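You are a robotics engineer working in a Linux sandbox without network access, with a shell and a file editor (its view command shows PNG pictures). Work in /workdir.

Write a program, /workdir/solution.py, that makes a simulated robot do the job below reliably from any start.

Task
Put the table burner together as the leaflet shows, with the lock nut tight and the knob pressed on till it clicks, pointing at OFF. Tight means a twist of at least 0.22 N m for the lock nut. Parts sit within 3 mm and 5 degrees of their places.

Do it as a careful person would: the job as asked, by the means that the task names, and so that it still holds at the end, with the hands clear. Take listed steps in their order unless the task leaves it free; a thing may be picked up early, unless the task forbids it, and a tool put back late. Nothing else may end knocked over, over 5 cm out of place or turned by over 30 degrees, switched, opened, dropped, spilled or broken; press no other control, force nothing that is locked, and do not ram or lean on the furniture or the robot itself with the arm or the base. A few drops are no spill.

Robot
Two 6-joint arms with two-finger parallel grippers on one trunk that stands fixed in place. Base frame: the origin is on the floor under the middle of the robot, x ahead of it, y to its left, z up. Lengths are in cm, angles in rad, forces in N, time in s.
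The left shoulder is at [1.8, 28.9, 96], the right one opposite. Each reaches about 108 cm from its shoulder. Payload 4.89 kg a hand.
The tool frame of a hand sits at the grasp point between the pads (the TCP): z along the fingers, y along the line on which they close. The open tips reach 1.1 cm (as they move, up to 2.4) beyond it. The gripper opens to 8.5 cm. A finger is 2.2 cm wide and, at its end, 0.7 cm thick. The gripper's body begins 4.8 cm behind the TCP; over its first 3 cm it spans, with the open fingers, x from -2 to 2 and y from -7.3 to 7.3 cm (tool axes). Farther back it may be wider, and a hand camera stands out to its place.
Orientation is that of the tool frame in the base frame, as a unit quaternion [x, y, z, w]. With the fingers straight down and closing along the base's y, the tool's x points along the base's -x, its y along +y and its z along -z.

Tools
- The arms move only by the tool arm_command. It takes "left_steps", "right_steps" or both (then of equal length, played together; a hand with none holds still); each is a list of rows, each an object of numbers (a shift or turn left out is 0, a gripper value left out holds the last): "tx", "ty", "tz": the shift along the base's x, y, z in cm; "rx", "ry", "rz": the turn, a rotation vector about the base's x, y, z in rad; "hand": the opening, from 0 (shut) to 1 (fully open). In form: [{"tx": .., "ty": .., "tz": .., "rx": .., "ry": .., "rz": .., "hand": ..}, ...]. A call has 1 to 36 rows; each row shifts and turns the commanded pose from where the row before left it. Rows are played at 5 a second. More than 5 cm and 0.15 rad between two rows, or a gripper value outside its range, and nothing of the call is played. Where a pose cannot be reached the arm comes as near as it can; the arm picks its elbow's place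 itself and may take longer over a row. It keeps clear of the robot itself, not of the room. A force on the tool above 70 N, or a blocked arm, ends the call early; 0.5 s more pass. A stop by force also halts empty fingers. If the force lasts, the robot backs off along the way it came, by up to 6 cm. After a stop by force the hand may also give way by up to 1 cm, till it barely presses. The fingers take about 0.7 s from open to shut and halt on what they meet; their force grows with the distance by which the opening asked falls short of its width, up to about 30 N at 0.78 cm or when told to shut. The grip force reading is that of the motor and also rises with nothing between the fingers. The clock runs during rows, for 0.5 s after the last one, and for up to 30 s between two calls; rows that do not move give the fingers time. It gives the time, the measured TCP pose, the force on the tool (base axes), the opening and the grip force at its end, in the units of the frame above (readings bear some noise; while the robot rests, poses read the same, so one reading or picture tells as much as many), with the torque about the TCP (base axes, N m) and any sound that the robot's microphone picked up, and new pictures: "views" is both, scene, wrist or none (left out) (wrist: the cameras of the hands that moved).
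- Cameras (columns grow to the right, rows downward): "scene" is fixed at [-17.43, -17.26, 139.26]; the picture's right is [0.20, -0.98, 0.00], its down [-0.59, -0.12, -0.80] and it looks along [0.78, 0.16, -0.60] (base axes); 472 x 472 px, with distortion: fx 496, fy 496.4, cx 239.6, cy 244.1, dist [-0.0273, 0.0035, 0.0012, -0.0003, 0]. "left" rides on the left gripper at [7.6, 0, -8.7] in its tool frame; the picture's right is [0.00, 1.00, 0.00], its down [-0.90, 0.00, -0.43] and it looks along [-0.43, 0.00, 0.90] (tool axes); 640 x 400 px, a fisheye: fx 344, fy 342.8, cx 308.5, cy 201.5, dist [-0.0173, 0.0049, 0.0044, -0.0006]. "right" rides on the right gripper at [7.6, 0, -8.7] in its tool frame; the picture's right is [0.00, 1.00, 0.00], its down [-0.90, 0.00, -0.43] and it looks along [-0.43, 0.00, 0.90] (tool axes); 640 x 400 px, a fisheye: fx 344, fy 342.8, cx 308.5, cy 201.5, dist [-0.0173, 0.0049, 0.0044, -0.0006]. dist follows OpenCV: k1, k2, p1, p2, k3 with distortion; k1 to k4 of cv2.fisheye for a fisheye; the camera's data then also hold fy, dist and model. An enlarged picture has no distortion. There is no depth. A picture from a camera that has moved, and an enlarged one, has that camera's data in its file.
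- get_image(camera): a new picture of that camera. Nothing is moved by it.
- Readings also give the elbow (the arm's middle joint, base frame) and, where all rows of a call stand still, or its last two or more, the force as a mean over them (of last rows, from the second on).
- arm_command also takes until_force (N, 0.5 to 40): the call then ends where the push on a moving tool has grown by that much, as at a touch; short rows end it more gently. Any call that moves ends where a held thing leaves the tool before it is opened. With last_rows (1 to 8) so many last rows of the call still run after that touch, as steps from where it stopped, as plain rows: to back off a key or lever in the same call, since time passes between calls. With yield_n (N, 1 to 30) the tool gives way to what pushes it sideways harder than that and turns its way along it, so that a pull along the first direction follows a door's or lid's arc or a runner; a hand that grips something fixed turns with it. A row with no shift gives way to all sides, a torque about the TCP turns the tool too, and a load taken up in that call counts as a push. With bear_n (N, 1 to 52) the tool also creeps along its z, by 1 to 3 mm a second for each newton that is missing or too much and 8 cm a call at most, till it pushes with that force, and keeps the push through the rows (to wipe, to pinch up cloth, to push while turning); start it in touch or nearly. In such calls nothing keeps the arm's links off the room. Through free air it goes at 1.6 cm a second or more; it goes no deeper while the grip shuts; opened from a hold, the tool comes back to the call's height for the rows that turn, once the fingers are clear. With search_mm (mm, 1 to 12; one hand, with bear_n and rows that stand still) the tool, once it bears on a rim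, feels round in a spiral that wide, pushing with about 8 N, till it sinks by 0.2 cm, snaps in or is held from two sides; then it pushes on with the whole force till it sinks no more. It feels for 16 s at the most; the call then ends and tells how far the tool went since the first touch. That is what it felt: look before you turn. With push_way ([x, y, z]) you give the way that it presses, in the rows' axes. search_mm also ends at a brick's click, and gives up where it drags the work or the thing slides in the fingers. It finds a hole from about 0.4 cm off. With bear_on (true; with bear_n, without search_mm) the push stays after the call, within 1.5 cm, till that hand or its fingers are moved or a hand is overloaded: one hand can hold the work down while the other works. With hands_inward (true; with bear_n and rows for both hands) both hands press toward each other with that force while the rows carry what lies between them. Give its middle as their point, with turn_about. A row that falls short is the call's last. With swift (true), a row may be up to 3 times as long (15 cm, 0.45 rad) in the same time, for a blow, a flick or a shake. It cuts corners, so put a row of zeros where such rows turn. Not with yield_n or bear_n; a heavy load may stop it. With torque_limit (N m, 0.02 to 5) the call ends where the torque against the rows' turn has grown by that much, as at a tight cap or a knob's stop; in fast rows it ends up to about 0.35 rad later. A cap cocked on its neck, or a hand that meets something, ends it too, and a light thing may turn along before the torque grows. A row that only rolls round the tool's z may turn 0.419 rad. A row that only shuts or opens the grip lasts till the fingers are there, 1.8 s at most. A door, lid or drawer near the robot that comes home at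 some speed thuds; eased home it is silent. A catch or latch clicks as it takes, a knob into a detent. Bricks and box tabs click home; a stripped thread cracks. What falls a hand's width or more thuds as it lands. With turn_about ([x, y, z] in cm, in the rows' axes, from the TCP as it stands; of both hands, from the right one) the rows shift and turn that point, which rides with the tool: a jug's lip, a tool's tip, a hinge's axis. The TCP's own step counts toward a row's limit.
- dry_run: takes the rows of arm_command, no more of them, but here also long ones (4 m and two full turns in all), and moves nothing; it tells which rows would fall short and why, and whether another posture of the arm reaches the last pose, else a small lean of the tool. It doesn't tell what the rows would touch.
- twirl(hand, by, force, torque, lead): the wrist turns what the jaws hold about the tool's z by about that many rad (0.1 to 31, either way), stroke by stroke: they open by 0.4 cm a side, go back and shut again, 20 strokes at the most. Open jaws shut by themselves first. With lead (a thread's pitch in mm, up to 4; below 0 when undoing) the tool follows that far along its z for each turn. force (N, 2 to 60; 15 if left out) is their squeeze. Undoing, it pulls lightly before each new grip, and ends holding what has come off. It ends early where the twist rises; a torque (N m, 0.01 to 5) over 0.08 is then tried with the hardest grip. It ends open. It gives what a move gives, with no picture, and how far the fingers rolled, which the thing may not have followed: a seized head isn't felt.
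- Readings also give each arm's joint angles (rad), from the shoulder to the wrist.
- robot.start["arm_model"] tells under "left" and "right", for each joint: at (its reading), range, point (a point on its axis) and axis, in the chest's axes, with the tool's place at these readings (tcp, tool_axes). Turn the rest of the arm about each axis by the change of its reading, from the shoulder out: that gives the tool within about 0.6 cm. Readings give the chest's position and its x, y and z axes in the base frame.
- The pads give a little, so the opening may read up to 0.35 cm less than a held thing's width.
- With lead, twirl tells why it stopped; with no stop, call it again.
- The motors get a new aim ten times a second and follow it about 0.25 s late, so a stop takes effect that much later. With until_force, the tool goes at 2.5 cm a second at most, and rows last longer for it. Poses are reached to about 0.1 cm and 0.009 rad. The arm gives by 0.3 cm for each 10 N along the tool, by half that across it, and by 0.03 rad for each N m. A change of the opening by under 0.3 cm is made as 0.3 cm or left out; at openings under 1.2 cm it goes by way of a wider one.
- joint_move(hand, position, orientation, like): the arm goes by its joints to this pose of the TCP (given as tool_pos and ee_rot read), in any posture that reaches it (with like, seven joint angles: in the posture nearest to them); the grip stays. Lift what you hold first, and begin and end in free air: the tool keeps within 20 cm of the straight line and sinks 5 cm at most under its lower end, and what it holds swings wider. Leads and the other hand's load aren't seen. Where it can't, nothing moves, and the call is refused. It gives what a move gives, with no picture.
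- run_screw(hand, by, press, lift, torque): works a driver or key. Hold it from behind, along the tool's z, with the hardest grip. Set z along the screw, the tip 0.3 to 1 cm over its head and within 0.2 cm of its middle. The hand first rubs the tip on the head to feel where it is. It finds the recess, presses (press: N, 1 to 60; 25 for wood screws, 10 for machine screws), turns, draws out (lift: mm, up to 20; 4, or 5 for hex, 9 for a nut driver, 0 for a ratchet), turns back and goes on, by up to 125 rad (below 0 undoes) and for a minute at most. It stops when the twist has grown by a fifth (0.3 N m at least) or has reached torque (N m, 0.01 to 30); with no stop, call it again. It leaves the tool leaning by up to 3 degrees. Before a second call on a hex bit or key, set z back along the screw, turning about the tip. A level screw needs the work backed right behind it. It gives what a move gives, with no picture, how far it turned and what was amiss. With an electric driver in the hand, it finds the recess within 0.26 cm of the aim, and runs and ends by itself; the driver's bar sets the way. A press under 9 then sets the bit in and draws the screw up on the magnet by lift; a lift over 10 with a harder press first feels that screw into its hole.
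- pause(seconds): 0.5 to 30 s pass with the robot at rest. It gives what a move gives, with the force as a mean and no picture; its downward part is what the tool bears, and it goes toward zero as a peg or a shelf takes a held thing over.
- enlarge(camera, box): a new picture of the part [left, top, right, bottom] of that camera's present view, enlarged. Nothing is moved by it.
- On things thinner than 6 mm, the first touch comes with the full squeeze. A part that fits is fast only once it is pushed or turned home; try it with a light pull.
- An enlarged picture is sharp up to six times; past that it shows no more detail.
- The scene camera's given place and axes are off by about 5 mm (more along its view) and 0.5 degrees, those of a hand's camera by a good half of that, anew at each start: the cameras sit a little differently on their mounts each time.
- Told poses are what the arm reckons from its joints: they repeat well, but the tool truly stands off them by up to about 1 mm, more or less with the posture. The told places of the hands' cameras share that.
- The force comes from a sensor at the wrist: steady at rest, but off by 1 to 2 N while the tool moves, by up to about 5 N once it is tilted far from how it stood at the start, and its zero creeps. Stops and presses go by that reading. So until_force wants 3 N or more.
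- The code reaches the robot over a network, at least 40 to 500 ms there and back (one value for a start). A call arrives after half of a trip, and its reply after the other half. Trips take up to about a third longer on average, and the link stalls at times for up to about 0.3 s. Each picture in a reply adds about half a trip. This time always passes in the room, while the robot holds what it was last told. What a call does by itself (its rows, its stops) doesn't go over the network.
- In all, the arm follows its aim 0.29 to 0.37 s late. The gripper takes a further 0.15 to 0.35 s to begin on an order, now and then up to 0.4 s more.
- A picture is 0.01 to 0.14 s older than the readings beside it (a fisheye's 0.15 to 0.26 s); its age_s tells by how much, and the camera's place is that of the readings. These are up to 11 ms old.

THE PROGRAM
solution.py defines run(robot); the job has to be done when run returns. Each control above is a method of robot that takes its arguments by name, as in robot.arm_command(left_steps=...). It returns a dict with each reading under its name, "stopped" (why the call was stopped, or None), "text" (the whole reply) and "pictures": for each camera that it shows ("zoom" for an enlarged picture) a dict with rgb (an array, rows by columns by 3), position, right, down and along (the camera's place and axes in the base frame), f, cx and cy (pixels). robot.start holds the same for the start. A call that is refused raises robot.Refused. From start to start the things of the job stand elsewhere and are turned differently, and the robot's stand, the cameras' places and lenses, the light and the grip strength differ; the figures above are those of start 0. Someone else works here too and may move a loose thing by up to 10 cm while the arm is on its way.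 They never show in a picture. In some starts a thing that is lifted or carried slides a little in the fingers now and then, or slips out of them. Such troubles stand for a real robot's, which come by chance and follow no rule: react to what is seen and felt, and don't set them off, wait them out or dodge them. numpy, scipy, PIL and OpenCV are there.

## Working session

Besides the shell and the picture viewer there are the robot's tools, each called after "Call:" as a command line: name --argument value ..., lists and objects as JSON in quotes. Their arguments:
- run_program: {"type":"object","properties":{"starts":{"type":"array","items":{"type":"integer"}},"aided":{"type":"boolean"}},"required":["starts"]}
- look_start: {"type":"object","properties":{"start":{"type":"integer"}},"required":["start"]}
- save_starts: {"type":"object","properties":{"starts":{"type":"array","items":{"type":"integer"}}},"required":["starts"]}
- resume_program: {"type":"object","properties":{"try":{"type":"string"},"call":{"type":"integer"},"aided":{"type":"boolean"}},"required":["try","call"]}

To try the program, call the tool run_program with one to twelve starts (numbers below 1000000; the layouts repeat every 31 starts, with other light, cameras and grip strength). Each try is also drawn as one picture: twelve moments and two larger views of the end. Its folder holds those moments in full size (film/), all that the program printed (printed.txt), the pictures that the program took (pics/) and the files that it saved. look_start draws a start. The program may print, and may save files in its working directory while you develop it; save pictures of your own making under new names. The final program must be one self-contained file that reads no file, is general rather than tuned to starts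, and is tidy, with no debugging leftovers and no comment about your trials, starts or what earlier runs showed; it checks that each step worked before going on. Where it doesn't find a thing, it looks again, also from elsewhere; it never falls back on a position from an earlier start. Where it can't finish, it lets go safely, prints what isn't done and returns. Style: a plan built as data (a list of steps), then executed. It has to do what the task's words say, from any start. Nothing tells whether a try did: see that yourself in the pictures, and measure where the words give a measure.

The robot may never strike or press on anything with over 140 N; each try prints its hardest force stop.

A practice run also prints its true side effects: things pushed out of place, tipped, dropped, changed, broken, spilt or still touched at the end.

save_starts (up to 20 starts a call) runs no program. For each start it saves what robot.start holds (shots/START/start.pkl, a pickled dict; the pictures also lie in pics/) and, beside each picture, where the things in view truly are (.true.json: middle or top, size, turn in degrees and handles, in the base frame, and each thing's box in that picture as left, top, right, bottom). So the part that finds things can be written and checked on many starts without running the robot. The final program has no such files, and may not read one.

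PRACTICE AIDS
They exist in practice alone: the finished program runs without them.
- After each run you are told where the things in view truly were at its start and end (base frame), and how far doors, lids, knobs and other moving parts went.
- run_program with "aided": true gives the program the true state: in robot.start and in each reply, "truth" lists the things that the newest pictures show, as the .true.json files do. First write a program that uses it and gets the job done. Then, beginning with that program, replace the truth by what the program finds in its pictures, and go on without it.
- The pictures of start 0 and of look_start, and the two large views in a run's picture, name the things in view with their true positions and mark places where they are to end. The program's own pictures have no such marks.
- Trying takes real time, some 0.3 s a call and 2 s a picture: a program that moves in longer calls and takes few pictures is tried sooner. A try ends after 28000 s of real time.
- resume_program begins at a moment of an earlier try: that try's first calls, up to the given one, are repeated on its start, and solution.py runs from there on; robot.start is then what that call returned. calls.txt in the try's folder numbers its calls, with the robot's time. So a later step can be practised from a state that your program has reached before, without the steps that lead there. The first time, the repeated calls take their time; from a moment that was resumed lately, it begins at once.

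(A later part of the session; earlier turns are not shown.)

```bash
cd /workdir; cat src/a_geometry.py src/c_arm.py
```

```text
"""Puts the table burner together with the right hand, guided by that hand's camera.

Lengths are in cm, angles in degrees unless named otherwise, poses are 4 x 4 matrices.
"""
from dataclasses import dataclass, replace
from functools import partial
from itertools import islice, product

import cv2
import numpy as np
from scipy.ndimage import maximum_filter, minimum_filter
from scipy.optimize import least_squares
from scipy.spatial.transform import Rotation

# ---------------------------------------------------------------------------------------------
# Poses
# ---------------------------------------------------------------------------------------------

DOWN = np.diag([-1.0, 1.0, -1.0, 1.0])


def shift(x=0.0, y=0.0, z=0.0):
    pose = np.eye(4)
    pose[:3, 3] = x, y, z
    return pose


def turn(axis, degrees):
    pose = np.eye(4)
    pose[:3, :3] = Rotation.from_euler(axis, degrees, degrees=True).as_matrix()
    return pose


def twist(values):
    """The pose(s) of a shift followed by a rotation vector in degrees."""
    values = np.asarray(values, float)
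    pose = np.tile(np.eye(4), values.shape[:-1] + (1, 1))
    pose[..., :3, :3] = Rotation.from_rotvec(np.radians(values[..., 3:])).as_matrix()
    pose[..., :3, 3] = values[..., :3]
    return pose


def untwist(pose):
    return np.r_[pose[:3, 3], np.degrees(Rotation.from_matrix(pose[:3, :3]).as_rotvec())]


def inverse(pose):
    return np.linalg.inv(pose)


def varied(pose, frame, values):
    """The pose(s) after a twist that is given in the axes of the frame."""
    return frame @ twist(values) @ (inverse(frame) @ pose)


def apply(pose, points):
    return np.asarray(points, float) @ np.swapaxes(pose[..., :3, :3], -1, -2) + (
        pose[:3, 3] if pose.ndim == 2 else pose[:, None, :3, 3])


def place(pose):
    return pose[:3, 3].copy()


def moved_to(pose, point):
    return shift(*(np.asarray(point) - place(pose))) @ pose


def heading(pose):
    return np.degrees(np.arctan2(pose[1, 0], pose[0, 0]))


def lean(pose):
    return np.degrees(np.arccos(np.clip(pose[2, 2], -1, 1)))


def yaw(tool):
    """How far a hand is turned about the upright, within the span that the wrist covers."""
    return (np.degrees(np.arctan2(-tool[0, 1], tool[1, 1])) + 155) % 360 - 155


def between(start, goal, share):
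    """A tool pose on the way between two, turning only within the wrist's span."""
    first, last = (turn("z", -yaw(pose)) @ moved_to(pose, (0, 0, 0)) for pose in (start, goal))
    tilted = first @ twist(untwist(inverse(first) @ last) * share)
    turned = turn("z", yaw(start) + share * (yaw(goal) - yaw(start))) @ tilted
    return moved_to(turned, place(start) + share * (place(goal) - place(start)))


def raised(pose, height):
    return shift(z=max(0.0, height - pose[2, 3])) @ pose


def wrap(degrees):
    return (degrees + 180.0) % 360.0 - 180.0


def apart(a, b):
    """The level distance between two poses."""
    return float(np.linalg.norm(a[:2, 3] - b[:2, 3]))


# ---------------------------------------------------------------------------------------------
# Shapes: the edges that show in a picture and the solid that hides them
# ---------------------------------------------------------------------------------------------

def circle(radius, z, count=None, centre=(0.0, 0.0)):
    """Edge samples of a level circle, each a point and a tangent."""
    angle = np.linspace(0, 2 * np.pi, count or int(36 + 9 * radius), endpoint=False)
    cos, sin, zero = np.cos(angle), np.sin(angle), np.zeros_like(angle)
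    return np.c_[centre[0] + radius * cos, centre[1] + radius * sin, zero + z, -sin, cos, zero]


def line(start, end, gap=0.2):
    start, end = np.array(start, float), np.array(end, float)
    length = np.linalg.norm(end - start)
    count = max(2, round(length / gap))
    margin = min(0.3, 0.15 / length)
    points = start + np.linspace(margin, 1 - margin, count)[:, None] * (end - start)
    return np.c_[points, np.tile((end - start) / length, (count, 1))]


def loop(corners, gap=0.2):
    return np.vstack([line(a, b, gap) for a, b in zip(corners, corners[1:] + corners[:1])])


def rectangle(x, y, z):
    return [(x, y, z), (-x, y, z), (-x, -y, z), (x, -y, z)]


def carried(pose, edges):
    return np.c_[apply(pose, edges[:, :3]), edges[:, 3:] @ pose[:3, :3].T]


class Section:
    """A polygon in a plane that tells how far points lie outside it, up to 4 cm."""
    GRID, BORDER = 0.02, 200

    def __init__(self, corners):
        corners = np.array(corners, float)
        self.low = corners.min(0) - self.GRID * self.BORDER
        cells = np.round((corners - self.low) / self.GRID).astype(np.int32)
        mask = np.zeros(cells.max(0)[::-1] + self.BORDER, np.uint8)
        cv2.fillPoly(mask, [cells], 1)
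        outside, inside = (cv2.distanceTransform(part, cv2.DIST_L2, 5) for part in (1 - mask, mask))
        self.field = (outside - inside) * self.GRID

    def distance(self, a, b):
        column = np.clip(np.round((a - self.low[0]) / self.GRID), 0, self.field.shape[1] - 1)
        row = np.clip(np.round((b - self.low[1]) / self.GRID), 0, self.field.shape[0] - 1)
        return self.field[row.astype(int), column.astype(int)]


def box_distance(points, middle, half):
    return (np.abs(points - middle) - half).max(-1)


def resting(shape, pose):
    """The shape's pose when it is turned like this and stands on the origin."""
    pose = moved_to(pose, (0, 0, 0)) @ shift(*-shape.middle)
    return shift(z=-apply(pose, shape.skin)[:, 2].min()) @ pose


class Round:
    """A turned part, by its profile of (radius, height) corners; its origin is under its middle.

    Like every part it has `edges` to fit, `core` points at which its colour shows, `skin` points on its surface,
    an `axis` that is upright when it lies flat, and the `lies` in which it can be put down, each with its drawback.
    """
    symmetric = True
    axis = 2

    def __init__(self, profile, rims, colour, core):
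        self.section = Section([(r if r else -0.5, z) for r, z in profile])
        self.radius, self.height = np.max(profile, axis=0)
        self.reversible = {(r, round(self.height - z, 2)) for r, z in profile} == set(profile)
        self.edges = np.vstack([circle(*profile[index]) for index in rims])
        self.colour = colour
        self.core = np.vstack([circle(r, z, 9)[:, :3] for r, z in core])
        self.middle = np.array([0.0, 0.0, self.height / 2])
        outline = np.vstack([profile, loop([(r, z, 0) for r, z in profile], 1.0)[::2, :2]])
        self.skin = np.vstack([circle(r, z, int(8 + 5 * r))[:, :3] for r, z in outline])
        rolls = (0, 90, -90) if self.radius < 2.5 else (0,)
        self.lies = [(resting(self, turn("y", roll)), 20 * (roll != 0)) for roll in rolls]

    def distance(self, points):
        return self.section.distance(np.hypot(points[..., 0], points[..., 1]), points[..., 2])


class Support:
    """An L-shaped pan support; its origin is under its leg and its arm points along x."""
    symmetric = reversible = False
    axis = 1
    colour = "black"
    HALF = 0.6
    OUTLINE = [(-1.0, 0.0), (-1.0, 6.9), (-0.85, 7.25), (-0.5, 7.4), (5.7, 7.4), (5.8, 7.3), (5.8, 6.5),
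               (5.7, 6.42), (1.35, 5.75), (1.0, 5.35), (1.0, 0.0)]

    def __init__(self):
        self.section = Section(self.OUTLINE)
        faces = [[(x, y, z) for x, z in self.OUTLINE] for y in (-self.HALF, self.HALF)]
        across = [line((x, -self.HALF, z), (x, self.HALF, z), 0.05)
                  for x, z in [(-1.0, 0.0), (1.0, 0.0), (5.77, 7.37)]]
        self.edges = np.vstack([loop(face, 0.25) for face in faces] + across)
        self.core = np.array([(x, 0.0, 6.9) for x in np.linspace(0, 5.2, 7)]
                             + [(0.0, 0.0, z) for z in np.linspace(2.0, 6.0, 6)])
        self.middle = np.array([1.6, 0.0, 4.9])
        self.skin = np.vstack(faces + [loop(face, 0.7)[:, :3] for face in faces])
        self.radius, self.height = 5.6, 7.4
        self.lies = [(resting(self, turn("x", roll)), 60 * (roll == 0)) for roll in (90, -90, 0)]

    def distance(self, points):
        return np.maximum(np.abs(points[..., 1]) - self.HALF, self.section.distance(points[..., 0], points[..., 2]))


class Block:
    """The drying block; its origin is on the table under the middle of its row of slots."""
    symmetric = False
    colour = "wood"
    SLOTS = [shift(-0.1, y, 0.5) @ turn("y", 3.0) for y in (6.6, 2.2, -2.2, -6.6)]

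    def __init__(self):
        boxes = [loop(rectangle(3.0, 8.8, z), 0.4) for z in (0.0, 2.4)]
        self.edges = carried(shift(1.1), np.vstack(boxes))
        self.core = np.array([(x, y, 2.4) for x in (-1.4, 1.0, 3.4) for y in (-8.2, -4.4, 0.0, 4.4, 8.2)])
        self.middle = np.array([1.1, 0.0, 1.2])
        self.radius, self.height = 10.5, 2.4

    def distance(self, points):
        return box_distance(points, self.middle, (3.0, 8.8, 1.2))


class Body:
    """The burner body; its origin is on its top plate under the stem, and OFF lies along y."""
    symmetric = False
    colour = "black"
    HEIGHT = 6.0
    SPINDLE = shift(0.0, -12.82, 0.0)
    SOCKET_TOP = 1.8
    SOCKETS = [turn("z", angle) @ shift(10.5) @ turn("z", 180) for angle in (135, -135, 45, -45)]
    BOSS = [(-0.5, -0.5), (2.97, -0.5), (2.97, 0.63), (2.8, 0.8), (0.9, 0.8), (0.9, 2.2), (0.7, 2.4),
            (0.7, 3.45), (0.55, 3.6), (-0.5, 3.6)]
    BOXES = [((0, -2.5, -3.0), (11.5, 13.5, 3.0)), ((0, -12.82, 0.68), (0.3, 0.3, 0.69)), ((0, 12, -3), (7, 1.5, 0.8))]

    def __init__(self):
        self.section = Section(self.BOSS)
        outer, inner = (1.452, 1.052), (1.035, 0.635)
        socket = np.vstack([loop(rectangle(*outer, self.SOCKET_TOP)), loop(rectangle(*inner, self.SOCKET_TOP), 0.3),
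                            loop(rectangle(*outer, 0.0), 0.3)]
                           + [line((x, y, 0.0), (x, y, z), 0.4) for x, y, z in rectangle(*outer, self.SOCKET_TOP)])
        self.edges = np.vstack([carried(pose, socket) for pose in self.SOCKETS]
                               + [circle(2.8, 0.8), circle(0.55, 3.6, 20),
                                  circle(0.9, 0.13, 30, self.SPINDLE[:2, 3])])
        self.core = np.vstack([apply(pose, rectangle(1.2, 0.8, self.SOCKET_TOP)) for pose in self.SOCKETS])
        self.middle = np.zeros(3)
        self.radius, self.height = 12.0, 3.6

    def distance(self, points):
        x, y, z = np.abs(points[..., 0]), np.abs(points[..., 1]), points[..., 2]
        along, across = np.abs((x + y) * 0.5 ** 0.5 - 10.5), np.abs(x - y) * 0.5 ** 0.5
        sockets = np.maximum(np.abs(np.maximum(along - 1.245, across - 0.845)) - 0.21, np.abs(z - 0.9) - 0.9)
        return np.min([sockets, self.section.distance(np.hypot(x, y), z)]
                      + [box_distance(points, *box) for box in self.BOXES], axis=0)


def fingertip(width):
    """How far the fingertips reach beyond the TCP at this opening."""
    return 2.42 - 5.715 * (1 - np.sqrt(1 - ((width / 2 - 0.62) / 5.715) ** 2))


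class Gripper:
    """The hand at one opening, in the tool's frame."""

    def __init__(self, width):
        self.half, self.tip = width / 2, fingertip(width)
        finger = [(x, self.half + y, self.tip - back) for x in np.linspace(-1.1, 1.1, 5)
                  for y, back in [(0, 0), (0.7, 0), (0, 1.0), (1.35, 0.7), (1.35, 2.0), (1.4, 3.7)]]
        link = [(x, min(self.half + y, 7.3), self.tip - back) for x in (-2, 0, 2)
                for y, back in [(2.4, 4.2), (4.5, 7), (6, 9)]]
        palm = [(x, y, -7.0) for x in (-3.7, 3.7) for y in (0, 2, 4)]
        camera = [(x, y, -7.0) for x in (6.0, 8.0, 10.0) for y in (0, 2.5)]
        half = np.array(finger + link + palm + camera)
        self.skin = np.vstack([half, half * (1, -1, 1)])

    def hides(self, points):
        x, y, back = np.abs(points[..., 0]), np.abs(points[..., 1]) - self.half, self.tip - points[..., 2]
        finger = (x < 1.2) & (y > -0.05) & (y < 1.5) & (back > -0.1)
        inner = np.maximum(-0.1 - 0.8 * np.maximum(back - 4.8, 0), 0.5 - self.half)
        link = (x < 2.1) & (back > 3.7) & (y > inner) & (y < np.minimum(2.4 + 0.8 * (back - 3.7), 6.5))
        return finger | link | ((x < 3.7) & (y + self.half < 4.4) & (points[..., 2] < -7.0))


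SHAPES = {
    "body": Body(),
    "block": Block(),
    "pan support": Support(),
    "drip dish": Round([(3.07, 0), (3.07, 0.25), (7.7, 0.6), (8.0, 0.8), (8.0, 1.4), (8.31, 1.4), (8.31, 0.6),
                        (7.9, 0.25), (4.0, 0)], [1, 4, 5], "blue", [(4.5, 0.35), (6.5, 0.5)]),
    "burner base": Round([(0.94, 0), (0.94, 0.5), (4.91, 0.5), (4.91, 1.9), (5.0, 2.0), (5.41, 2.0), (5.41, 0.3),
                          (5.1, 0)], [1, 2, 4, 5, 6], "grey", [(2.0, 0.3), (4.2, 0.3)]),
    "lock nut": Round([(0.95, 0), (0.95, 1.2), (1.53, 1.2), (1.59, 1.1), (1.59, 0.1), (1.53, 0)],
                      [0, 1, 2, 4], "orange", [(1.25, 0.95), (1.3, 0.4)]),
    "small flame crown": Round([(0.75, 0.1), (0.75, 1.2), (1.3, 1.2), (1.3, 1.9), (1.4, 2.0), (1.9, 2.0), (1.9, 0.4),
                                (1.6, 0), (0.85, 0)], [0, 1, 3, 4, 5, 6], "brass", [(1.6, 1.6), (1.3, 0.6)]),
    "small enamel disc": Round([(0, 0), (0, 1.5), (1.9, 1.5), (2.1, 1.3), (2.1, 0.62), (1.22, 0.62), (1.22, 0.1),
                                (1.13, 0)], [2, 3, 4, 7], "black", [(0.8, 0.5), (1.7, 1.05)]),
    "large flame crown": Round([(3.6, 0), (3.6, 2.0), (3.7, 2.1), (5.6, 2.1), (5.6, 0.7), (4.8, 0.7), (4.8, 0)],
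                               [0, 2, 3, 4, 6], "brass", [(4.2, 0.7), (5.1, 1.6)]),
    "enamel ring": Round([(3.0, 0), (3.0, 1.3), (3.2, 1.5), (5.5, 1.5), (5.7, 1.3), (5.7, 0.6), (3.48, 0.6),
                          (3.48, 0)], [0, 1, 2, 3, 4, 5, 7], "black", [(3.5, 1.0), (5.2, 1.05)]),
    "gas knob": Round([(0, 0), (0, 2.3), (1.3, 2.3), (1.5, 2.1), (1.6, 0.6), (1.8, 0.4), (1.8, 0)],
                      [2, 3, 5, 6], "black", [(1.1, 1.8), (1.35, 0.5)]),
}
BODY, BLOCK, KNOB, SUPPORT = (SHAPES[name] for name in ("body", "block", "gas knob", "pan support"))


@dataclass(eq=False)
class Thing:
    """A shape at a pose, with how well the last picture bore that out (0 to 1)."""
    shape: object
    pose: np.ndarray
    match: float = 0.0

    def middle(self):
        return apply(self.pose, self.shape.middle)

    def skin(self):
        return apply(self.pose, self.shape.skin)

    def distance(self, points):
        return self.shape.distance(apply(inverse(self.pose), points))

    def turned_over(self):
        return replace(self, pose=self.pose @ shift(z=self.shape.height) @ turn("x", 180))

    def laid_flat(self, table):
        """The thing as it would lie flat on the table, after the least turn."""
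        axis = self.pose[:3, self.shape.axis]
        level = np.eye(4)
        level[:3, :3] = Rotation.align_vectors([(0, 0, np.copysign(1, axis[2]))], [axis])[0].as_matrix()
        return replace(self, pose=shift(*self.middle()[:2], table) @ resting(self.shape, level @ self.pose))


# ---------------------------------------------------------------------------------------------
# Moving
# ---------------------------------------------------------------------------------------------

OPEN = 8.53
SHOULDER = np.array([6.0, -42.0, 96.0])
STRETCH = 80.3
PARKED = (35.0, 50.0, 125.0)


class Trouble(Exception):
    """An attempt went wrong; another one may mend it."""


class Failure(Exception):
    """The job can't be finished."""


def tool_pose(reading, side):
    pose = shift(*reading[side + "_tool_pos"])
    pose[:3, :3] = Rotation.from_quat(reading[side + "_ee_rot"]).as_matrix()
    return pose


def wrist(tool):
    """The middles of the right arm's three wrist housings for this tool pose, from the hand inwards."""
    outer = place(tool) - 24.2 * tool[:3, 2]
    x, y = (outer - SHOULDER)[:2]
    pan = np.arctan2(y, x) - np.arcsin(min(1.0, 13.3 / np.hypot(x, y)))
    axis = np.array([-np.sin(pan), np.cos(pan), 0.0])
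    link = np.cross(axis, tool[:3, 2])
    inner = outer + 10.0 * link / np.linalg.norm(link)
    return np.array([outer, inner, inner - 13.3 * axis])


def in_reach(tool):
    return 22.0 < np.linalg.norm(wrist(tool)[2] - SHOULDER) < STRETCH


def drawn_in(tool):
    """The tool pose, brought as much nearer to the robot as the arm's length requires."""
    while np.linalg.norm(wrist(tool)[2] - SHOULDER) > STRETCH:
        tool = shift(*0.005 * (SHOULDER - place(tool))[:2]) @ tool
    return tool


def outline(tool, width):
    """Points on the hand and on the undersides of the wrist."""
    underside = np.vstack([circle(r, z, 6)[:, :3] for r, z in [(2.5, -5.8), (5.5, -3.0)]])
    return np.vstack([apply(tool, Gripper(width).skin)] + [middle + underside for middle in wrist(tool)])


def rows_along(start, path, stride):
    """The rows that lead in straight lines through the poses of the path."""
    rows = []
    for goal in path:
        way = np.r_[place(goal) - place(start), Rotation.from_matrix(goal[:3, :3] @ start[:3, :3].T).as_rotvec()]
        count = int(np.ceil(max(np.linalg.norm(way[:3]) / stride, np.linalg.norm(way[3:]) / 0.14, 1)))
        rows += [dict(zip(("tx", "ty", "tz", "rx", "ry", "rz"), map(float, way / count))) for _ in range(count)]
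        start = goal
    return rows


def still(count):
    return [{"tz": 0.0} for _ in range(count)]


class Arm:
    """The right arm with its hand and camera."""

    def __init__(self, robot):
        self.robot, self.reading = robot, robot.start
        picture = robot.start["pictures"]["right"]
        self.lens = Lens(picture)
        self.eye = inverse(self.pose) @ camera_pose(picture)
        self.mount = np.eye(4)
        self.clicked = False

    @property
    def pose(self):
        return tool_pose(self.reading, "right")

    @property
    def width(self):
        return self.reading["right_width"]

    def play(self, rows, **options):
        """Plays the rows and tells why they were stopped, if they were."""
        for first in range(0, len(rows), 36):
            self.reading = self.robot.arm_command(right_steps=rows[first:first + 36], **options)
            self.clicked |= any(sound in self.reading["text"].partition("heard:")[2] for sound in ("snap", "click"))
            if self.reading["stopped"]:
                return self.reading["stopped"]
        return None

    def move(self, *path, stride=4.5, width=None):
        """Goes through free air and comes to rest."""
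        rows = rows_along(self.pose, path, stride) + still(2)
        if width is not None:
            rows[0]["hand"] = float(np.clip(width / OPEN, 0, 1))
        stopped = self.play(rows)
        if stopped:
            raise Trouble(f"a move was {stopped}")

    def feel(self, goal, force=5.0, stride=0.3):
        """Goes gently towards the goal and tells whether it touched something on the way."""
        return self.play(rows_along(self.pose, [goal], stride) + still(1), until_force=force) is not None

    def grip(self, width):
        self.play([{"hand": float(np.clip(width / OPEN, 0, 1))}] + still(1))

    def twirl(self, **options):
        self.reading = self.robot.twirl(hand="right", **options)
        return self.reading["text"]

    def look(self, points=None):
        """A view of all that the camera sees, or one enlarged around these points."""
        box = None
        if points is not None:
            pixels = self.lens.project(apply(inverse(self.pose @ self.eye @ self.mount), points))
            low, high = np.maximum(pixels.min(0) - 12, 0), np.minimum(pixels.max(0) + 12, self.lens.size)
            if min(high - low) > 20 and max(high - low) < 340:
                box = [int(value) for value in (*low, *high)]
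        if box:
            picture = self.robot.enlarge(camera="right", box=box)["pictures"]["zoom"]
        else:
            picture = self.robot.get_image(camera="right")["pictures"]["right"]
        return View(picture, self.mount, Thing(Gripper(self.width), self.pose))

    def aimed_at(self, point, distance, angle=0.0, pitch=0.0):
        """The tool pose that has the point in the middle of the picture, or as near that as can be."""
        pose = turn("z", angle) @ turn("y", -pitch) @ DOWN
        return drawn_in(shift(*(point - apply(pose @ self.eye, (0, 0, distance)))) @ pose)

    def park_other(self):
        """Takes the left hand up and out of the way."""
        start = tool_pose(self.reading, "left")
        rows = rows_along(start, [raised(start, PARKED[2] - 5), moved_to(start, PARKED)], 4.5)
        self.reading = self.robot.arm_command(left_steps=rows[:36])
        if self.reading["stopped"]:
            raise Trouble(f"the left arm was {self.reading['stopped']}")
```

```bash
cd /workdir; cat src/d_plan.py src/e_bench.py
```

```text
# ---------------------------------------------------------------------------------------------
# The plan
# ---------------------------------------------------------------------------------------------

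@dataclass(frozen=True, eq=False)
class Grip:
    """A way to hold a part: the tool's pose on it and the part's width there.

    `fits` tells whether the part can be put on so, `cost` how much less this grip is liked than the best,
    and `spare` how much wider the fingers are as they come down.
    """
    tool: np.ndarray
    width: float
    fits: bool = True
    cost: float = 0.0
    spare: float = 1.4

    @property
    def opening(self):
        return min(self.width + self.spare, OPEN)


def pinch(at, width, pitch, past):
    """The tool pose that closes along the y axis of `at`, leans about it and has the fingertips `past` its origin."""
    return at @ turn("y", -pitch) @ DOWN @ shift(z=past - fingertip(width))


def fetching_grips(shape, at, width, band):
    """Grips of all kinds on a `band` of the part's surface, with which it can be fetched and laid down anew."""
    grips = []
    for pitch, overlap, aside, spare in product(range(-150, 151, 15), (1.2, 0.8, 0.5), (0, -0.7, 0.7), (1.4, 0.6)):
        tool = pinch(at, width, pitch, overlap - band / 2 * abs(np.cos(np.radians(pitch)))) @ shift(aside)
        hand = apply(tool, Gripper(width + spare).skin)
        drawbacks = [drawback for lie, drawback in shape.lies
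                     if lean(lie @ tool @ DOWN) < 46 and apply(lie, hand)[:, 2].min() > 0.05]
        if drawbacks and shape.distance(hand).min() > 0.1:
            cost = 23 + min(drawbacks) - 5 * overlap + 3 * abs(aside) - 4 * spare + width / 3
            grips.append(Grip(tool, width, False, cost, spare))
    return grips


def round_grips(part, width, tips, band, aside=0.0, angles=range(0, 360, 15)):
    """Grips across a round part or, `aside` from its axis, on its wall, with the fingertips `tips` above its foot.

    `band` is the span of heights at which it has this width.
    """
    grips = []
    for y in sorted({aside, -aside}):
        plain = Grip(pinch(shift(0, y, tips), width, 0, 0), width)
        kinds = [plain, replace(plain, cost=5.0, spare=0.5)]
        kinds += fetching_grips(SHAPES[part], shift(0, y, np.mean(band)), width, np.ptp(band))
        for angle in range(0, 360, 15):
            about = turn("z", angle)
            for grip in kinds:
                if grip.fits and angle not in angles:
                    grip = replace(grip, fits=False, cost=grip.cost + 10)
                grips.append(replace(grip, tool=about @ grip.tool))
    return sorted(grips, key=lambda grip: grip.cost)


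def support_grips():
    """Grips on the corner of a standing support, on the leg of one that lies flat, and to fetch it."""
    grips = []
    for pitch in range(-34, 43, 4):
        height = 4.75 + 1.2 * np.cos(np.radians(pitch)) + 1.1 * abs(np.sin(np.radians(pitch)))
        grips.append(Grip(pinch(shift(0.4, 0, height), 1.21, pitch, 1.2), 1.21, cost=5.0 * (pitch < 14)))
    for side in (1, -1):
        face = turn("x", -90 * side)
        leg = face @ turn("z", -90 * side)
        grips.append(Grip(pinch(shift(0, 0.86 * side, 3.47) @ leg, 2.0, -55, 0.8), 2.0))
        for at, width in [(shift(z=3.5) @ leg, 2.0), (shift(z=1.2) @ leg, 2.0), (shift(3.6, 0, 6.75) @ face, 1.4),
                          (shift(0.4, 0, 3.7) @ face, 7.4), (shift(2.4, 0, 6.7) @ leg, 6.8)]:
            for angle in (0, 180):
                grips += fetching_grips(SUPPORT, at @ turn("z", angle), width, 1.2)
    return sorted(grips, key=lambda grip: grip.cost)


@dataclass(frozen=True, eq=False)
class Step:
    """A part, its seat on the body and its grips.

    `depth` is the way from its first touch to the seat, `short` how far above the seat it may be let go,
    `play` how much the fingers can open there, and `finish` how it is made fast.
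    """
    part: str
    seat: np.ndarray
    grips: list
    depth: float
    short: float = 0.3
    play: float = 1.0
    finish: str = ""

    @property
    def shape(self):
        return SHAPES[self.part]


def round_step(part, seat, hold, **details):
    return Step(part, seat, round_grips(part, **hold), **details)


SUPPORT_GRIPS = support_grips()
PLAN = [
    round_step("drip dish", shift(z=0.0), dict(width=0.3, tips=0.55, band=(0.6, 1.4), aside=8.15), depth=3.6),
    round_step("burner base", shift(z=0.8), dict(width=0.55, tips=0.7, band=(0.5, 2.0), aside=5.13), depth=2.8),
    round_step("lock nut", shift(z=1.3), dict(width=3.17, tips=0.35, band=(0.1, 1.1)),
               depth=2.3, short=1.15, finish="screw"),
    round_step("small flame crown", shift(z=2.5), dict(width=3.81, tips=0.8, band=(0.4, 2.0)), depth=1.1),
    round_step("small enamel disc", shift(z=3.88), dict(width=4.2, tips=0.6, band=(0.6, 1.3)), depth=0.62),
    round_step("large flame crown", shift(z=2.1), dict(width=2.11, tips=1.1, band=(0.7, 2.1), aside=4.5),
               depth=0.7, play=0.2),
    round_step("enamel ring", shift(z=3.6), dict(width=2.88, tips=0.8, band=(0.6, 1.3), aside=4.25),
               depth=0.6, short=0.5, play=0.2),
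    round_step("gas knob", Body.SPINDLE @ shift(z=0.22),
               dict(width=3.23, tips=0.9, band=(0.6, 2.1), angles=(0, 90, 270)), depth=1.2, short=0.6, finish="click"),
] + [Step("pan support", socket @ shift(0.06), SUPPORT_GRIPS, depth=1.8, short=0.6) for socket in Body.SOCKETS]


# ---------------------------------------------------------------------------------------------
# Knowing what is where
# ---------------------------------------------------------------------------------------------

TABLE_GUESS = 74.0
LOOKOUTS = [shift(x, y, z) @ turn("z", angle) @ DOWN for x, y, z, angle in [
    (52, -6, 104, 0), (30, -7, 103, 0), (72, -6, 101, 0), (70, -20, 102, 25), (42, -18, 102, 60), (62, 4, 104, -50)]]
CALIBRATION = [(0, 25), (100, 5), (50, -15), (-50, -15), (-100, 5)]
GOOD = 0.62


def around(thing, margin):
    """Points that take in the thing with a margin."""
    points = apply(thing.pose, thing.shape.edges[::3, :3])
    return np.vstack([points + step for step in np.vstack([np.eye(3), -np.eye(3)]) * margin])


class Bench:
    """The body, the parts on it, around it and in the hand, and the ways to look for them."""

    def __init__(self, arm):
        self.arm = arm
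        self.body = None
        self.done = []
        self.loose = []
        self.hold = None
        self.earlier = None

    @property
    def table(self):
        return self.body.pose[2, 3] - Body.HEIGHT if self.body else TABLE_GUESS

    def seated(self, step):
        return Thing(step.shape, self.body.pose @ step.seat)

    def held(self):
        return replace(self.hold, pose=self.arm.pose @ self.hold.pose)

    def things(self):
        return [self.body, *map(self.seated, self.done), *self.loose] if self.body else []

    def known(self, shape):
        return [thing for thing in self.loose if thing.shape is shape]

    def room(self, points, extra=()):
        """How far each point stays from all known things and the extra ones, up to 4 cm."""
        distances = [thing.distance(points) for thing in [*self.things(), *extra]]
        return np.min(distances + [np.full(points.shape[:-1], 4.0)], axis=0)

    def clear(self, tool, width, margin, over=()):
        """The tool pose, raised just as far as it takes for the hand and its load to be clear of everything."""
        lowest = self.table + (2.5 if self.hold else 5.0)
        for _ in range(40):
            points = outline(tool, width)
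            if self.hold:
                points = np.vstack([points, apply(tool, self.hold.skin())])
            missing = max(margin - self.room(points, over).min(), lowest - points[:, 2].min())
            if missing < 0:
                break
            tool = drawn_in(shift(z=max(missing, 0.3)) @ tool)
        return tool

    def travel(self, goal, width=None, margin=2.5, over=()):
        """Goes to the goal, at each point of the way only as high as it takes to pass over everything."""
        start, stride = self.arm.pose, 2.5 if self.hold else 4.5
        count = int(max(apart(start, goal) / stride, abs(yaw(goal) - yaw(start)) / 7.5)) + 2
        way = [drawn_in(between(start, goal, share)) for share in np.linspace(0, 1, count)]
        opening = max(self.arm.width, width or 0.0)
        rises = maximum_filter([self.clear(pose, opening, margin, over)[2, 3] - pose[2, 3] for pose in way], 3)
        heights = rises + [pose[2, 3] for pose in way]
        heights = np.minimum(np.maximum.accumulate(heights), np.maximum.accumulate(heights[::-1])[::-1])
        path = [drawn_in(raised(pose, height)) for pose, height in zip(way, heights)]
        self.arm.move(*path, goal, stride=stride * 1.08, width=None if self.hold else width)

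    def vantage(self, point, distance, angle=0.0, pitch=0.0):
        """A pose from which to look at the point, keeping the hand away from the leaflet's side."""
        pose = self.arm.aimed_at(point, distance, angle, pitch)
        return shift(y=min(0.0, self.body.pose[1, 3] + 12 - pose[1, 3])) @ pose

    def examine(self, thing, spread, frame=None):
        """The thing as an enlarged picture shows it near its supposed pose."""
        view = self.arm.look(around(thing, 1.0 + spread[0]))
        seen = track([view], thing, spread, self.things(), frame)
        return marked(view, seen) if thing.shape is KNOB and lean(seen.pose) < 40 else seen

    # --- the body ---

    def before_body(self):
        """The things that can hide the body."""
        return [*map(self.seated, self.done), *([self.held()] if self.hold else [])]

    def find_body(self):
        for lookout in LOOKOUTS:
            self.travel(lookout, OPEN)
            view = self.arm.look()
            poses = standing(BODY, self.table + Body.HEIGHT, view, range(-30, 31, 5))
            for guess in search([view], BODY, poses, (0.5, 0.5, 0 if self.body else 0.4, 0, 0, 4), self.before_body()):
                if guess.match > 0.35:
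                    return guess, view
        raise Failure("the burner body is not to be seen")

    def calibrate(self):
        """Finds the body and, from several views of it, how the camera sits on the hand."""
        guess, view = self.find_body()
        views = [view]
        for angle, pitch in CALIBRATION:
            self.arm.move(self.arm.aimed_at(place(guess.pose), 28, angle, pitch))
            views.append(self.arm.look(around(guess, 0.5)))
        body, change = calibrate(views, guess)
        if body.match < GOOD:
            raise Trouble("the views of the burner body do not agree")
        self.body, self.arm.mount = body, self.arm.mount @ change

    def body_stays(self):
        """Tells whether the body is seen where it was; if not, finds out where it is now."""
        seen = track([self.arm.look()], self.body, (0.2, 0.2, 0, 0, 0, 0.7), self.before_body())
        in_sight = seen.match > GOOD
        if not in_sight:
            guess, _ = self.find_body()
            turned = turn("z", heading(guess.pose) - heading(self.body.pose)) @ self.body.pose
            guess = replace(guess, pose=moved_to(turned, place(guess.pose)))
            seen = track([self.arm.look(around(guess, 1.0))], guess, (0.5, 0.5, 0, 0, 0, 2), self.before_body())
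        change = inverse(self.body.pose) @ seen.pose
        if seen.match > GOOD and (apart(change, np.eye(4)) > 0.15 or abs(heading(change)) > 0.4):
            self.body = seen
            return False
        return in_sight

    # --- the loose things ---

    def spot_standing(self, shape, view):
        """The thing, if the view shows it standing on the table; glare may have taken the colour from a part."""
        if shape.symmetric:
            spread, headings, least_colour = (0.5, 0.5, 0.1, 0, 0, 0), [0], 0.0
        else:
            spread, headings, least_colour = (0.5, 0.5, 0.1, 0, 0, 4), range(-45, 46, 5), 0.3
        poses = standing(shape, self.table, view, headings)
        guesses = search([view], shape, poses, spread, self.things(), 8, least_colour)
        free = [guess for guess in guesses if self.room(apply(guess.pose, shape.core)).min() > 0]
        for guess in [guess for guess in free if guess.match > 0.4][:7]:
            seen = self.examine(guess, spread)
            if seen.match > GOOD + 0.05:
                return seen
        return None

    def spot_fallen(self, shape, centre, change):
        """Sightings of a part that lies in any way near the centre, where the picture has changed, from two sides."""
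        reach, spread = 3.0 + shape.radius / 2, np.array([0.6, 0.6, 0.6, 8, 8, 0 if shape.symmetric else 8])
        region = centre + circle(min(reach + shape.radius, 10.5), 1.0)[:, :3]
        views, others = [], self.things()
        for angle in (-25, 55):
            self.travel(self.vantage(centre, 28, angle), OPEN)
            views.append(self.arm.look(region))
        poses = fallen(shape, others, self.table, centre, reach)
        guesses = search(views, shape, poses, spread, others, 12, 0.4, change.at)
        sightings = [track(views, guess, 0.6 * spread, others) for guess in guesses[:5]]
        note("fallen", [(s.middle().round(1).tolist(), round(lean(s.pose)), round(s.match, 2), self.may_lie(s),
                         [round(colour_share(view, s, others), 1) for view in views]) for s in sightings])
        return [seen for seen in sightings if seen.match > GOOD - 0.05 and self.may_lie(seen)
                and max(colour_share(view, seen, others) for view in views) > 0.5]

    def may_lie(self, thing):
        """Whether the thing is neither sunk into something nor afloat."""
        points = thing.skin()
        return abs(min(self.room(points).min(), points[:, 2].min() - self.table)) < 0.6

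    def take_stock(self):
        """Finds the parts that are still to be put on, from as many lookouts as it takes."""
        self.loose = []
        wanted = [step.shape for step in PLAN if step not in self.done and step.shape is not SUPPORT] + [BLOCK]
        for lookout in LOOKOUTS[1:] + LOOKOUTS[:1]:
            missing = [shape for shape in wanted if not self.known(shape)]
            if missing:
                self.travel(lookout, OPEN)
                view = self.arm.look()
                for shape in sorted(missing, key=lambda shape: -shape.radius):
                    self.loose += filter(None, [self.spot_standing(shape, view)])
        for block in self.known(BLOCK):
            self.travel(self.vantage(block.middle(), 30, 0, 10), OPEN)
            view = self.arm.look(around(block, 6.0))
            block.pose = track([view], block, (0.2, 2.0, 0.05, 0, 0, 1)).pose
            for slot in Block.SLOTS:
                seen = track([view], Thing(SUPPORT, block.pose @ slot), (0.2, 0.2, 0.1, 1, 1, 1.5), [block])
                if seen.match > 0.5 and colour_share(view, seen, [block]) > 0.6:
                    self.loose.append(seen)

    def overview(self, step):
        """A view of the whole way from the step's part to its seat."""
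        ends = [thing.middle() for thing in (self.seated(step), *self.known(step.shape)[:1])]
        self.travel(self.vantage(np.mean(ends, axis=0), 42, 0, -12), OPEN)
        return self.arm.look()

    def look_near(self, step, point):
        """Looks for a round part that stands on the table, either way up, around the point where it was last."""
        if point is None:
            return None
        self.travel(self.vantage(np.r_[point[:2], self.table + 3], 33), OPEN)
        seen = self.spot_standing(step.shape, self.arm.look())
        if seen and not seen.shape.reversible:
            over = self.examine(seen.turned_over(), (0.3, 0.3, 0.1, 0, 0, 0))
            note("flip", seen.match, over.match)
            return over if over.match > seen.match + 0.04 else seen
        return seen

    def look_for_changes(self, step, point):
        """Looks for the part wherever the overview differs from the one taken before the step, and at the point."""
        self.travel(self.earlier.hand.pose, OPEN)
        change, sightings = Change(self.earlier, self.arm.look()), []
        ground = relief(self.things(), self.table, place(self.body.pose), 110)
        centres = list(islice(change.places(ground, step.shape), 4))
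        if point is not None:
            centres.append(relief(self.things(), self.table, point, 0)[0, 0])
        for centre in centres:
            note("change at", centre)
            sightings += self.spot_fallen(step.shape, centre, change)
            if any(seen.match > GOOD + 0.08 for seen in sightings):
                break
        seen = max(sightings, key=lambda seen: seen.match, default=None)
        return seen.turned_over() if seen and step.shape.reversible and lean(seen.pose) > 90 else seen

    def look_everywhere(self, step, _point):
        """Takes stock anew, and gives the step's part if none of its kind is missing."""
        self.travel(LOOKOUTS[0], OPEN)
        self.body_stays()
        self.take_stock()
        wanted = sum(other.shape is step.shape and other not in self.done for other in PLAN)
        return self.known(step.shape)[0] if len(self.known(step.shape)) >= wanted else None
```

```bash
cd /workdir; cat src/f_job.py
```

```text
# ---------------------------------------------------------------------------------------------
# Doing it
# ---------------------------------------------------------------------------------------------

ATTEMPTS = 10
NUT_TORQUE = 0.33
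KNOB_PUSH = 26.0
LEAFLET_SIDE = 24.0


class Job(Bench):
    def __init__(self, robot):
        super().__init__(Arm(robot))
        self.troubles = (Trouble, robot.Refused)
        self.places = []
        self.grip = None
        self.last_seen = None
        self.shunned = []
        self.doubtful = False
        self.tightened = False

    def prepare(self):
        for _ in range(3):
            try:
                self.arm.park_other()
                self.arm.move(LOOKOUTS[0], width=OPEN)
                self.calibrate()
                self.take_stock()
                self.places = [place(thing.pose) for thing in self.loose if thing.shape.symmetric
                               and thing.shape.radius > 5]
                return
            except self.troubles as trouble:
                print(f"Looking around: {trouble}")
                self.back_off()
        raise Failure("the work could not be surveyed")

    # --- taking a part ---

    def effort(self, tool, opening):
        """How awkward it is to have the hand at this pose; infinite where it can't be there."""
        tilt, beyond_the_edge = lean(tool @ DOWN), tool[1, 2] > 0.6
        if tilt > (58 if beyond_the_edge else 48) or not -140 < yaw(tool) < 170 or not in_reach(shift(z=3) @ tool):
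            return np.inf
        points = outline(tool, opening)
        if points[:, 2].min() < self.table:
            return np.inf
        room = self.room(np.vstack([points - back * tool[:3, 2] for back in (0, 1.5, 4)])).min()
        if room < -0.15:
            return np.inf
        cramped = 8 * max(0.0, 0.7 - room) + 50 * (room < 0.08)
        middle = self.body.pose[1, 3]
        astray = abs(tool[1, 3] - middle) / 10 + 2 * max(0.0, points[:, 1].max() - middle - LEAFLET_SIDE)
        tried = sum(abs(wrap(yaw(tool) - angle)) < 25 for angle in self.shunned)
        return tilt / 10 + abs(yaw(tool)) / 60 + cramped + astray + 3 * tried

    def best_grip(self, pose, grips):
        """The grip that takes the least effort on a part at this pose, out of grips sorted by their cost."""
        best, least = None, np.inf
        for grip in grips:
            if grip.cost >= least:
                break
            effort = grip.cost + self.effort(pose @ grip.tool, grip.opening)
            if effort < least:
                best, least = grip, effort
        return best, least

    def close_in(self, tool):
        """Brings the open fingers down around a part."""
        self.arm.move(tool @ shift(z=-2.0))
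        if self.arm.feel(tool, stride=0.5) and np.linalg.norm(place(tool) - place(self.arm.pose)) > 0.3:
            self.shunned.append(yaw(tool))
            raise Trouble("the fingers met something on their way down")

    def pick(self, step, thing):
        flat, spin = thing.laid_flat(self.table), 0 if step.shape.symmetric else 3
        if np.abs(flat.skin() - thing.skin()).max() < 0.6:
            thing, spread = flat, (0.6, 0.6, 0.03, 0, 0, spin)
        else:
            spread = (0.4, 0.4, 0.2, 2, 2, spin)
        for _ in range(3):
            grip, effort = self.best_grip(thing.pose, step.grips)
            note("grip", effort, grip and (grip.fits, grip.cost, grip.spare, lean(thing.pose @ grip.tool @ DOWN)))
            if not grip:
                raise Trouble("it lies where the hand can't take it")
            self.travel(drawn_in(thing.pose @ grip.tool @ shift(z=-4.5)), grip.opening, over=[thing])
            before, thing = thing, self.examine(thing, spread, shift(*thing.middle()))
            if thing.match < GOOD - 0.1:
                raise Trouble("it is not where it was")
            if np.abs(untwist(inverse(before.pose) @ thing.pose) / (1, 1, 1, 15, 15, 15)).max() < 1:
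                break
        self.close_in(thing.pose @ grip.tool)
        self.arm.grip(0.0)
        if not max(0.5 * grip.width, grip.width - 0.45) < self.arm.width < grip.width + 0.5:
            self.arm.grip(grip.opening)
            self.shunned.append(yaw(self.arm.pose))
            raise Trouble("the fingers did not close on it as they should")
        self.grip, self.hold = grip, replace(thing, pose=inverse(self.arm.pose) @ thing.pose)
        self.shunned = []
        self.lift()

    def lift(self):
        """Lifts the part a little, and puts it back if it has slid towards the fingertips."""
        start, tip = self.arm.pose, (0, 0, fingertip(self.grip.width))
        nip = apply(inverse(self.hold.pose), tip)
        self.arm.move(shift(z=3.0) @ start, stride=0.6)
        self.measure_hold()
        slide = (apply(self.hold.pose, nip) - tip)[2]
        note("slide", slide, self.hold.match)
        if self.grip.fits and (slide > 0.5 or self.hold.match < 0.45):
            self.arm.feel(start, force=4.0)
            self.let_go(self.grip.spare)
            raise Trouble("it does not sit well in the fingers")

    def lost_hold(self):
        if self.hold and self.arm.width < 0.5 * self.grip.width:
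            self.last_seen, self.hold = self.held().middle(), None
        return not self.hold

    def check_hold(self):
        if self.lost_hold():
            raise Trouble("it has slipped out of the fingers")

    def measure_hold(self):
        """Sees how the part sits in the fingers, allowing for a slide only where the picture calls for it."""
        self.check_hold()
        tool, held = self.arm.pose, self.held()
        pads = moved_to(turn("z", yaw(tool)), apply(tool, (0, 0, fingertip(self.grip.width) - 0.8)))
        view, best, merit = self.arm.look(around(held, 1.0)), held, 0.0
        for spread, doubt in [((0.04, 0.08, 0.04, 0.5, 0.4, 0.5), 0.0), ((0.15, 0.08, 0.3, 3, 3, 1), 0.03),
                              ((0.5, 0.15, 0.7, 12, 12, 2), 0.08)]:
            if merit < 0.9 - 2 * doubt:
                fit = track([view], held, spread, self.things(), pads)
                if fit.match - doubt > merit:
                    best, merit = fit, fit.match - doubt
        if held.shape is KNOB and self.grip.fits:
            best = max(marked(view, best), best, key=lambda thing: thing.match)
        self.hold = Thing(held.shape, inverse(tool) @ (best if merit > 0.45 else held).pose, merit)

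    def let_go(self, play):
        self.arm.grip(self.grip.width + play)
        thing, self.hold = self.held(), None
        self.last_seen = thing.middle()
        self.arm.move(drawn_in(self.arm.pose @ shift(z=-4)), stride=1.0)
        return thing

    def set_down(self, step):
        """Lays the held part on a free place of the table, so that it can be taken better from there."""
        shape, tool, options = step.shape, inverse(self.hold.pose), []
        spin = turn("z", -yaw(tool) * shape.symmetric)
        for (lie, drawback), spot, angle in product(shape.lies, self.places, range(0, 360, 20)):
            thing = Thing(shape, shift(*spot[:2], self.table) @ turn("z", angle) @ lie @ spin)
            effort = self.effort(thing.pose @ tool, self.grip.opening)
            if np.isfinite(effort) and self.room(thing.skin()).min() > 1.0:
                options.append((effort + drawback, thing))
        thing, least = None, np.inf
        for effort, option in sorted(options, key=lambda option: option[0])[:24]:
            if effort < least:
                effort += self.best_grip(option.pose, step.grips)[1]
                thing, least = (option, effort) if effort < least else (thing, least)
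        if not thing:
            raise Trouble("there is no place to set it down")
        note("set down", thing.middle(), lean(thing.pose), lean(thing.pose @ tool @ DOWN), yaw(thing.pose @ tool))
        self.travel(drawn_in(shift(z=3.0) @ thing.pose @ tool), margin=1.5)
        self.check_hold()
        self.arm.feel(shift(z=-1.0) @ thing.pose @ tool, force=4.0)
        self.check_hold()
        self.let_go(self.grip.spare)
        self.loose.insert(0, thing)

    # --- putting it on ---

    def tool_for(self, pose):
        """The tool pose that brings the held part to this pose, turned as suits the hand if the part is round."""
        goal = pose @ inverse(self.hold.pose)
        if self.hold.shape.symmetric and self.hold.shape is not KNOB:
            goal = pose @ turn("z", -yaw(goal)) @ inverse(self.hold.pose)
        return goal

    def over_seat(self, step, height):
        """The tool pose that has the held part this high over its seat."""
        seat = self.seated(step).pose
        if step.play < 0.5:
            outward = place(self.tool_for(seat))[:2] - place(seat)[:2]
            seat = shift(*0.06 * outward / np.linalg.norm(outward)) @ seat
        return self.tool_for(shift(z=height) @ seat)

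    def gap(self, step):
        return self.held().pose[2, 3] - self.seated(step).pose[2, 3]

    def insert(self, step):
        margin = 1.0 + apart(self.held().pose, self.arm.pose) / 5 * step.shape.symmetric
        for last in (False, False, True):
            self.travel(self.clear(self.over_seat(step, step.depth + margin), self.arm.width, margin), margin=margin)
            self.check_hold()
            if last or self.body_stays():
                break
        self.measure_hold()
        if self.arm.feel(self.over_seat(step, step.depth + 0.8), stride=0.5):
            self.check_hold()
            raise Trouble("it met something on its way down")
        self.arm.play(still(2))
        self.measure_hold()
        if not self.arm.feel(self.over_seat(step, step.depth + 0.3)):
            self.arm.feel(self.over_seat(step, -0.3))
        self.check_hold()
        note("gap", self.gap(step))
        if step.short < self.gap(step) < step.depth + 0.4:
            self.arm.play(still(2), bear_n=10, search_mm=4, push_way=[0, 0, -1])
            self.check_hold()
            note("gap after search", self.gap(step))
        if self.gap(step) > step.short:
            raise Trouble("it does not go into its place")
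        return self.let_go(step.play)

    def screw(self, step, nut):
        """Runs the nut down its thread until the wrist feels the torque."""
        grip = step.grips[0]
        tool = shift(*self.seated(step).pose[:2, 3], nut.pose[2, 3]) @ grip.tool
        self.travel(tool @ shift(z=-4), grip.opening, margin=1.0)
        self.close_in(tool)
        if self.tightened:
            self.arm.twirl(by=-7, lead=-1.5)
        self.tightened = any("torque asked" in self.arm.twirl(by=31, lead=1.5, torque=NUT_TORQUE) for _ in range(5))
        self.arm.move(shift(z=4) @ self.arm.pose, stride=1.0)
        if not self.tightened:
            raise Trouble("it does not come tight")

    def click(self, step, _knob):
        """Presses the knob home with the shut fingers, then turns it to OFF if it points elsewhere."""
        seat, grip = self.seated(step), step.grips[0]
        if not self.arm.clicked:
            top = seat.pose @ shift(z=KNOB.height + fingertip(0.0)) @ DOWN
            self.travel(top @ shift(z=-3.0), 0.0, margin=0.5)
            self.arm.move(top @ shift(z=-0.9))
            self.arm.feel(top @ shift(z=1.6), force=KNOB_PUSH, stride=0.15)
            self.arm.move(top @ shift(z=-3.0), stride=1.0)
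            if not self.arm.clicked:
                raise Trouble("it does not click")
        self.travel(seat.pose @ grip.tool @ shift(z=-4.5), grip.opening, margin=1.0)
        knob = self.examine(seat, (0.15, 0.15, 0.15, 1, 1, 0))
        error = heading(inverse(seat.pose) @ knob.pose)
        if knob.match > GOOD and abs(error) > 2.5:
            start = error - 90 * round(error / 180)
            self.arm.move(seat.pose @ turn("z", start) @ grip.tool @ shift(z=-4.5))
            self.close_in(seat.pose @ turn("z", start) @ grip.tool)
            self.arm.grip(0.0)
            goal = varied(self.arm.pose, seat.pose, (0, 0, 0, 0, 0, -error))
            self.arm.play(rows_along(self.arm.pose, [goal], 1.0) + still(2), torque_limit=0.4)
            self.arm.grip(grip.opening)
            self.arm.move(shift(z=4) @ self.arm.pose, stride=1.0)

    # --- checking it ---

    def offset(self, step, thing):
        """How far the thing is off its seat, as shares of what is allowed: level, in height, in tilt and in turn."""
        gap = inverse(self.seated(step).pose) @ thing.pose
        spin = 0.0 if step.shape.symmetric and step.shape is not KNOB else abs(heading(gap)) / 4.0
        tilt = lean(gap) / (2.0 if step.shape.symmetric and step.shape.radius > 5 else 4.8)
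        return apart(gap, np.eye(4)) / 0.27, max(gap[2, 3], -0.5 * gap[2, 3]) / 0.27, tilt, spin

    def in_place(self, step, thing):
        return thing.match > GOOD and max(self.offset(step, thing)) < 1

    def inspect(self, step):
        """The part as it is seen at its seat: from one side or, if it seems amiss from there, from another."""
        seat, sightings = self.seated(step), []
        if step.shape.symmetric:
            guess, spread, angles = seat, (0.2, 0.2, 0.3, 2, 2, 0), (0, 60)
        else:
            guess, spread = replace(seat, pose=seat.pose @ turn("y", 2.5)), (0.1, 0.1, 0.3, 1.5, 1.5, 2)
            angles = heading(seat.pose) - np.sign(heading(seat.pose)) * np.array([0, 30])
        for angle in angles:
            self.travel(self.arm.aimed_at(seat.middle(), 24, angle, 12 * (not step.shape.symmetric)), OPEN, margin=1.0)
            sightings.append(self.examine(guess, spread))
            note("confirm", step.part, untwist(inverse(seat.pose) @ sightings[-1].pose), sightings[-1].match)
            if self.in_place(step, sightings[-1]):
                return sightings[-1]
        return max(sightings, key=lambda thing: thing.match)

    # --- the steps as a whole ---

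    def locate(self, step):
        """Where the step's part is now."""
        thing = None
        if not self.doubtful and self.known(step.shape):
            thing = self.known(step.shape)[0]
        elif self.last_seen is not None and np.linalg.norm((self.last_seen - self.seated(step).middle())[:2]) < 2.0:
            thing = self.inspect(step)
            thing = thing if thing.match > GOOD else None
        if step.shape.symmetric:
            ways = self.look_near, self.look_for_changes, self.look_everywhere
        else:
            ways = self.look_everywhere, self.look_for_changes
        for way in ways:
            thing = thing or way(step, self.last_seen)
        if not thing:
            raise Failure(f"the {step.part} is not to be seen")
        self.loose = [other for other in self.loose if other is not thing]
        self.last_seen, self.doubtful = thing.middle(), False
        return thing

    def attempt(self, step):
        """Takes the step on from wherever the part is; returns whether it is done."""
        if self.lost_hold():
            thing = self.locate(step)
            level, _, tilt, _ = self.offset(step, thing)
            sits = level < 1.5 and tilt < 1.5 and thing.pose[2, 3] - self.seated(step).pose[2, 3] < step.short + 0.2
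            if not (sits if step.finish else self.in_place(step, thing)):
                self.pick(step, thing)
        else:
            self.measure_hold()
        if self.hold:
            if not self.grip.fits or self.hold.match < 0.45:
                self.set_down(step)
                return False
            thing = self.insert(step)
        if step.finish:
            getattr(self, step.finish)(step, thing)
        if not self.in_place(step, self.inspect(step)):
            raise Trouble("it is not seen in its place")
        return True

    def carry_out(self, step):
        self.last_seen, self.shunned, self.doubtful, self.arm.clicked = None, [], False, False
        self.earlier = None
        for _ in range(ATTEMPTS):
            try:
                self.earlier = self.earlier or self.overview(step)
                if self.attempt(step):
                    self.done.append(step)
                    return
            except self.troubles as trouble:
                print(f"The {step.part}: {trouble}")
                self.doubtful = True
                self.back_off()
        raise Failure(f"the {step.part} could not be put on")

    def back_off(self):
        way = self.arm.pose @ shift(z=-3) if self.lost_hold() else shift(z=3) @ self.arm.pose
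        self.arm.play(rows_along(self.arm.pose, [drawn_in(way)], 1.0) + still(1))

    def wind_up(self):
        """Puts down what the hand may still hold and takes the hand away from the work."""
        for _ in range(3):
            try:
                if not self.lost_hold():
                    self.set_down(PLAN[len(self.done)])
                self.travel(LOOKOUTS[0], OPEN)
                return
            except self.troubles as trouble:
                print(f"Clearing the hand: {trouble}")
                self.back_off()


def run(robot):
    job = Job(robot)
    try:
        job.prepare()
        for step in PLAN[len(job.done):]:
            job.carry_out(step)
    except Failure as failure:
        print(f"Stopped, as {failure}. Not done: {', '.join(step.part for step in PLAN if step not in job.done)}.")
    job.wind_up()
```

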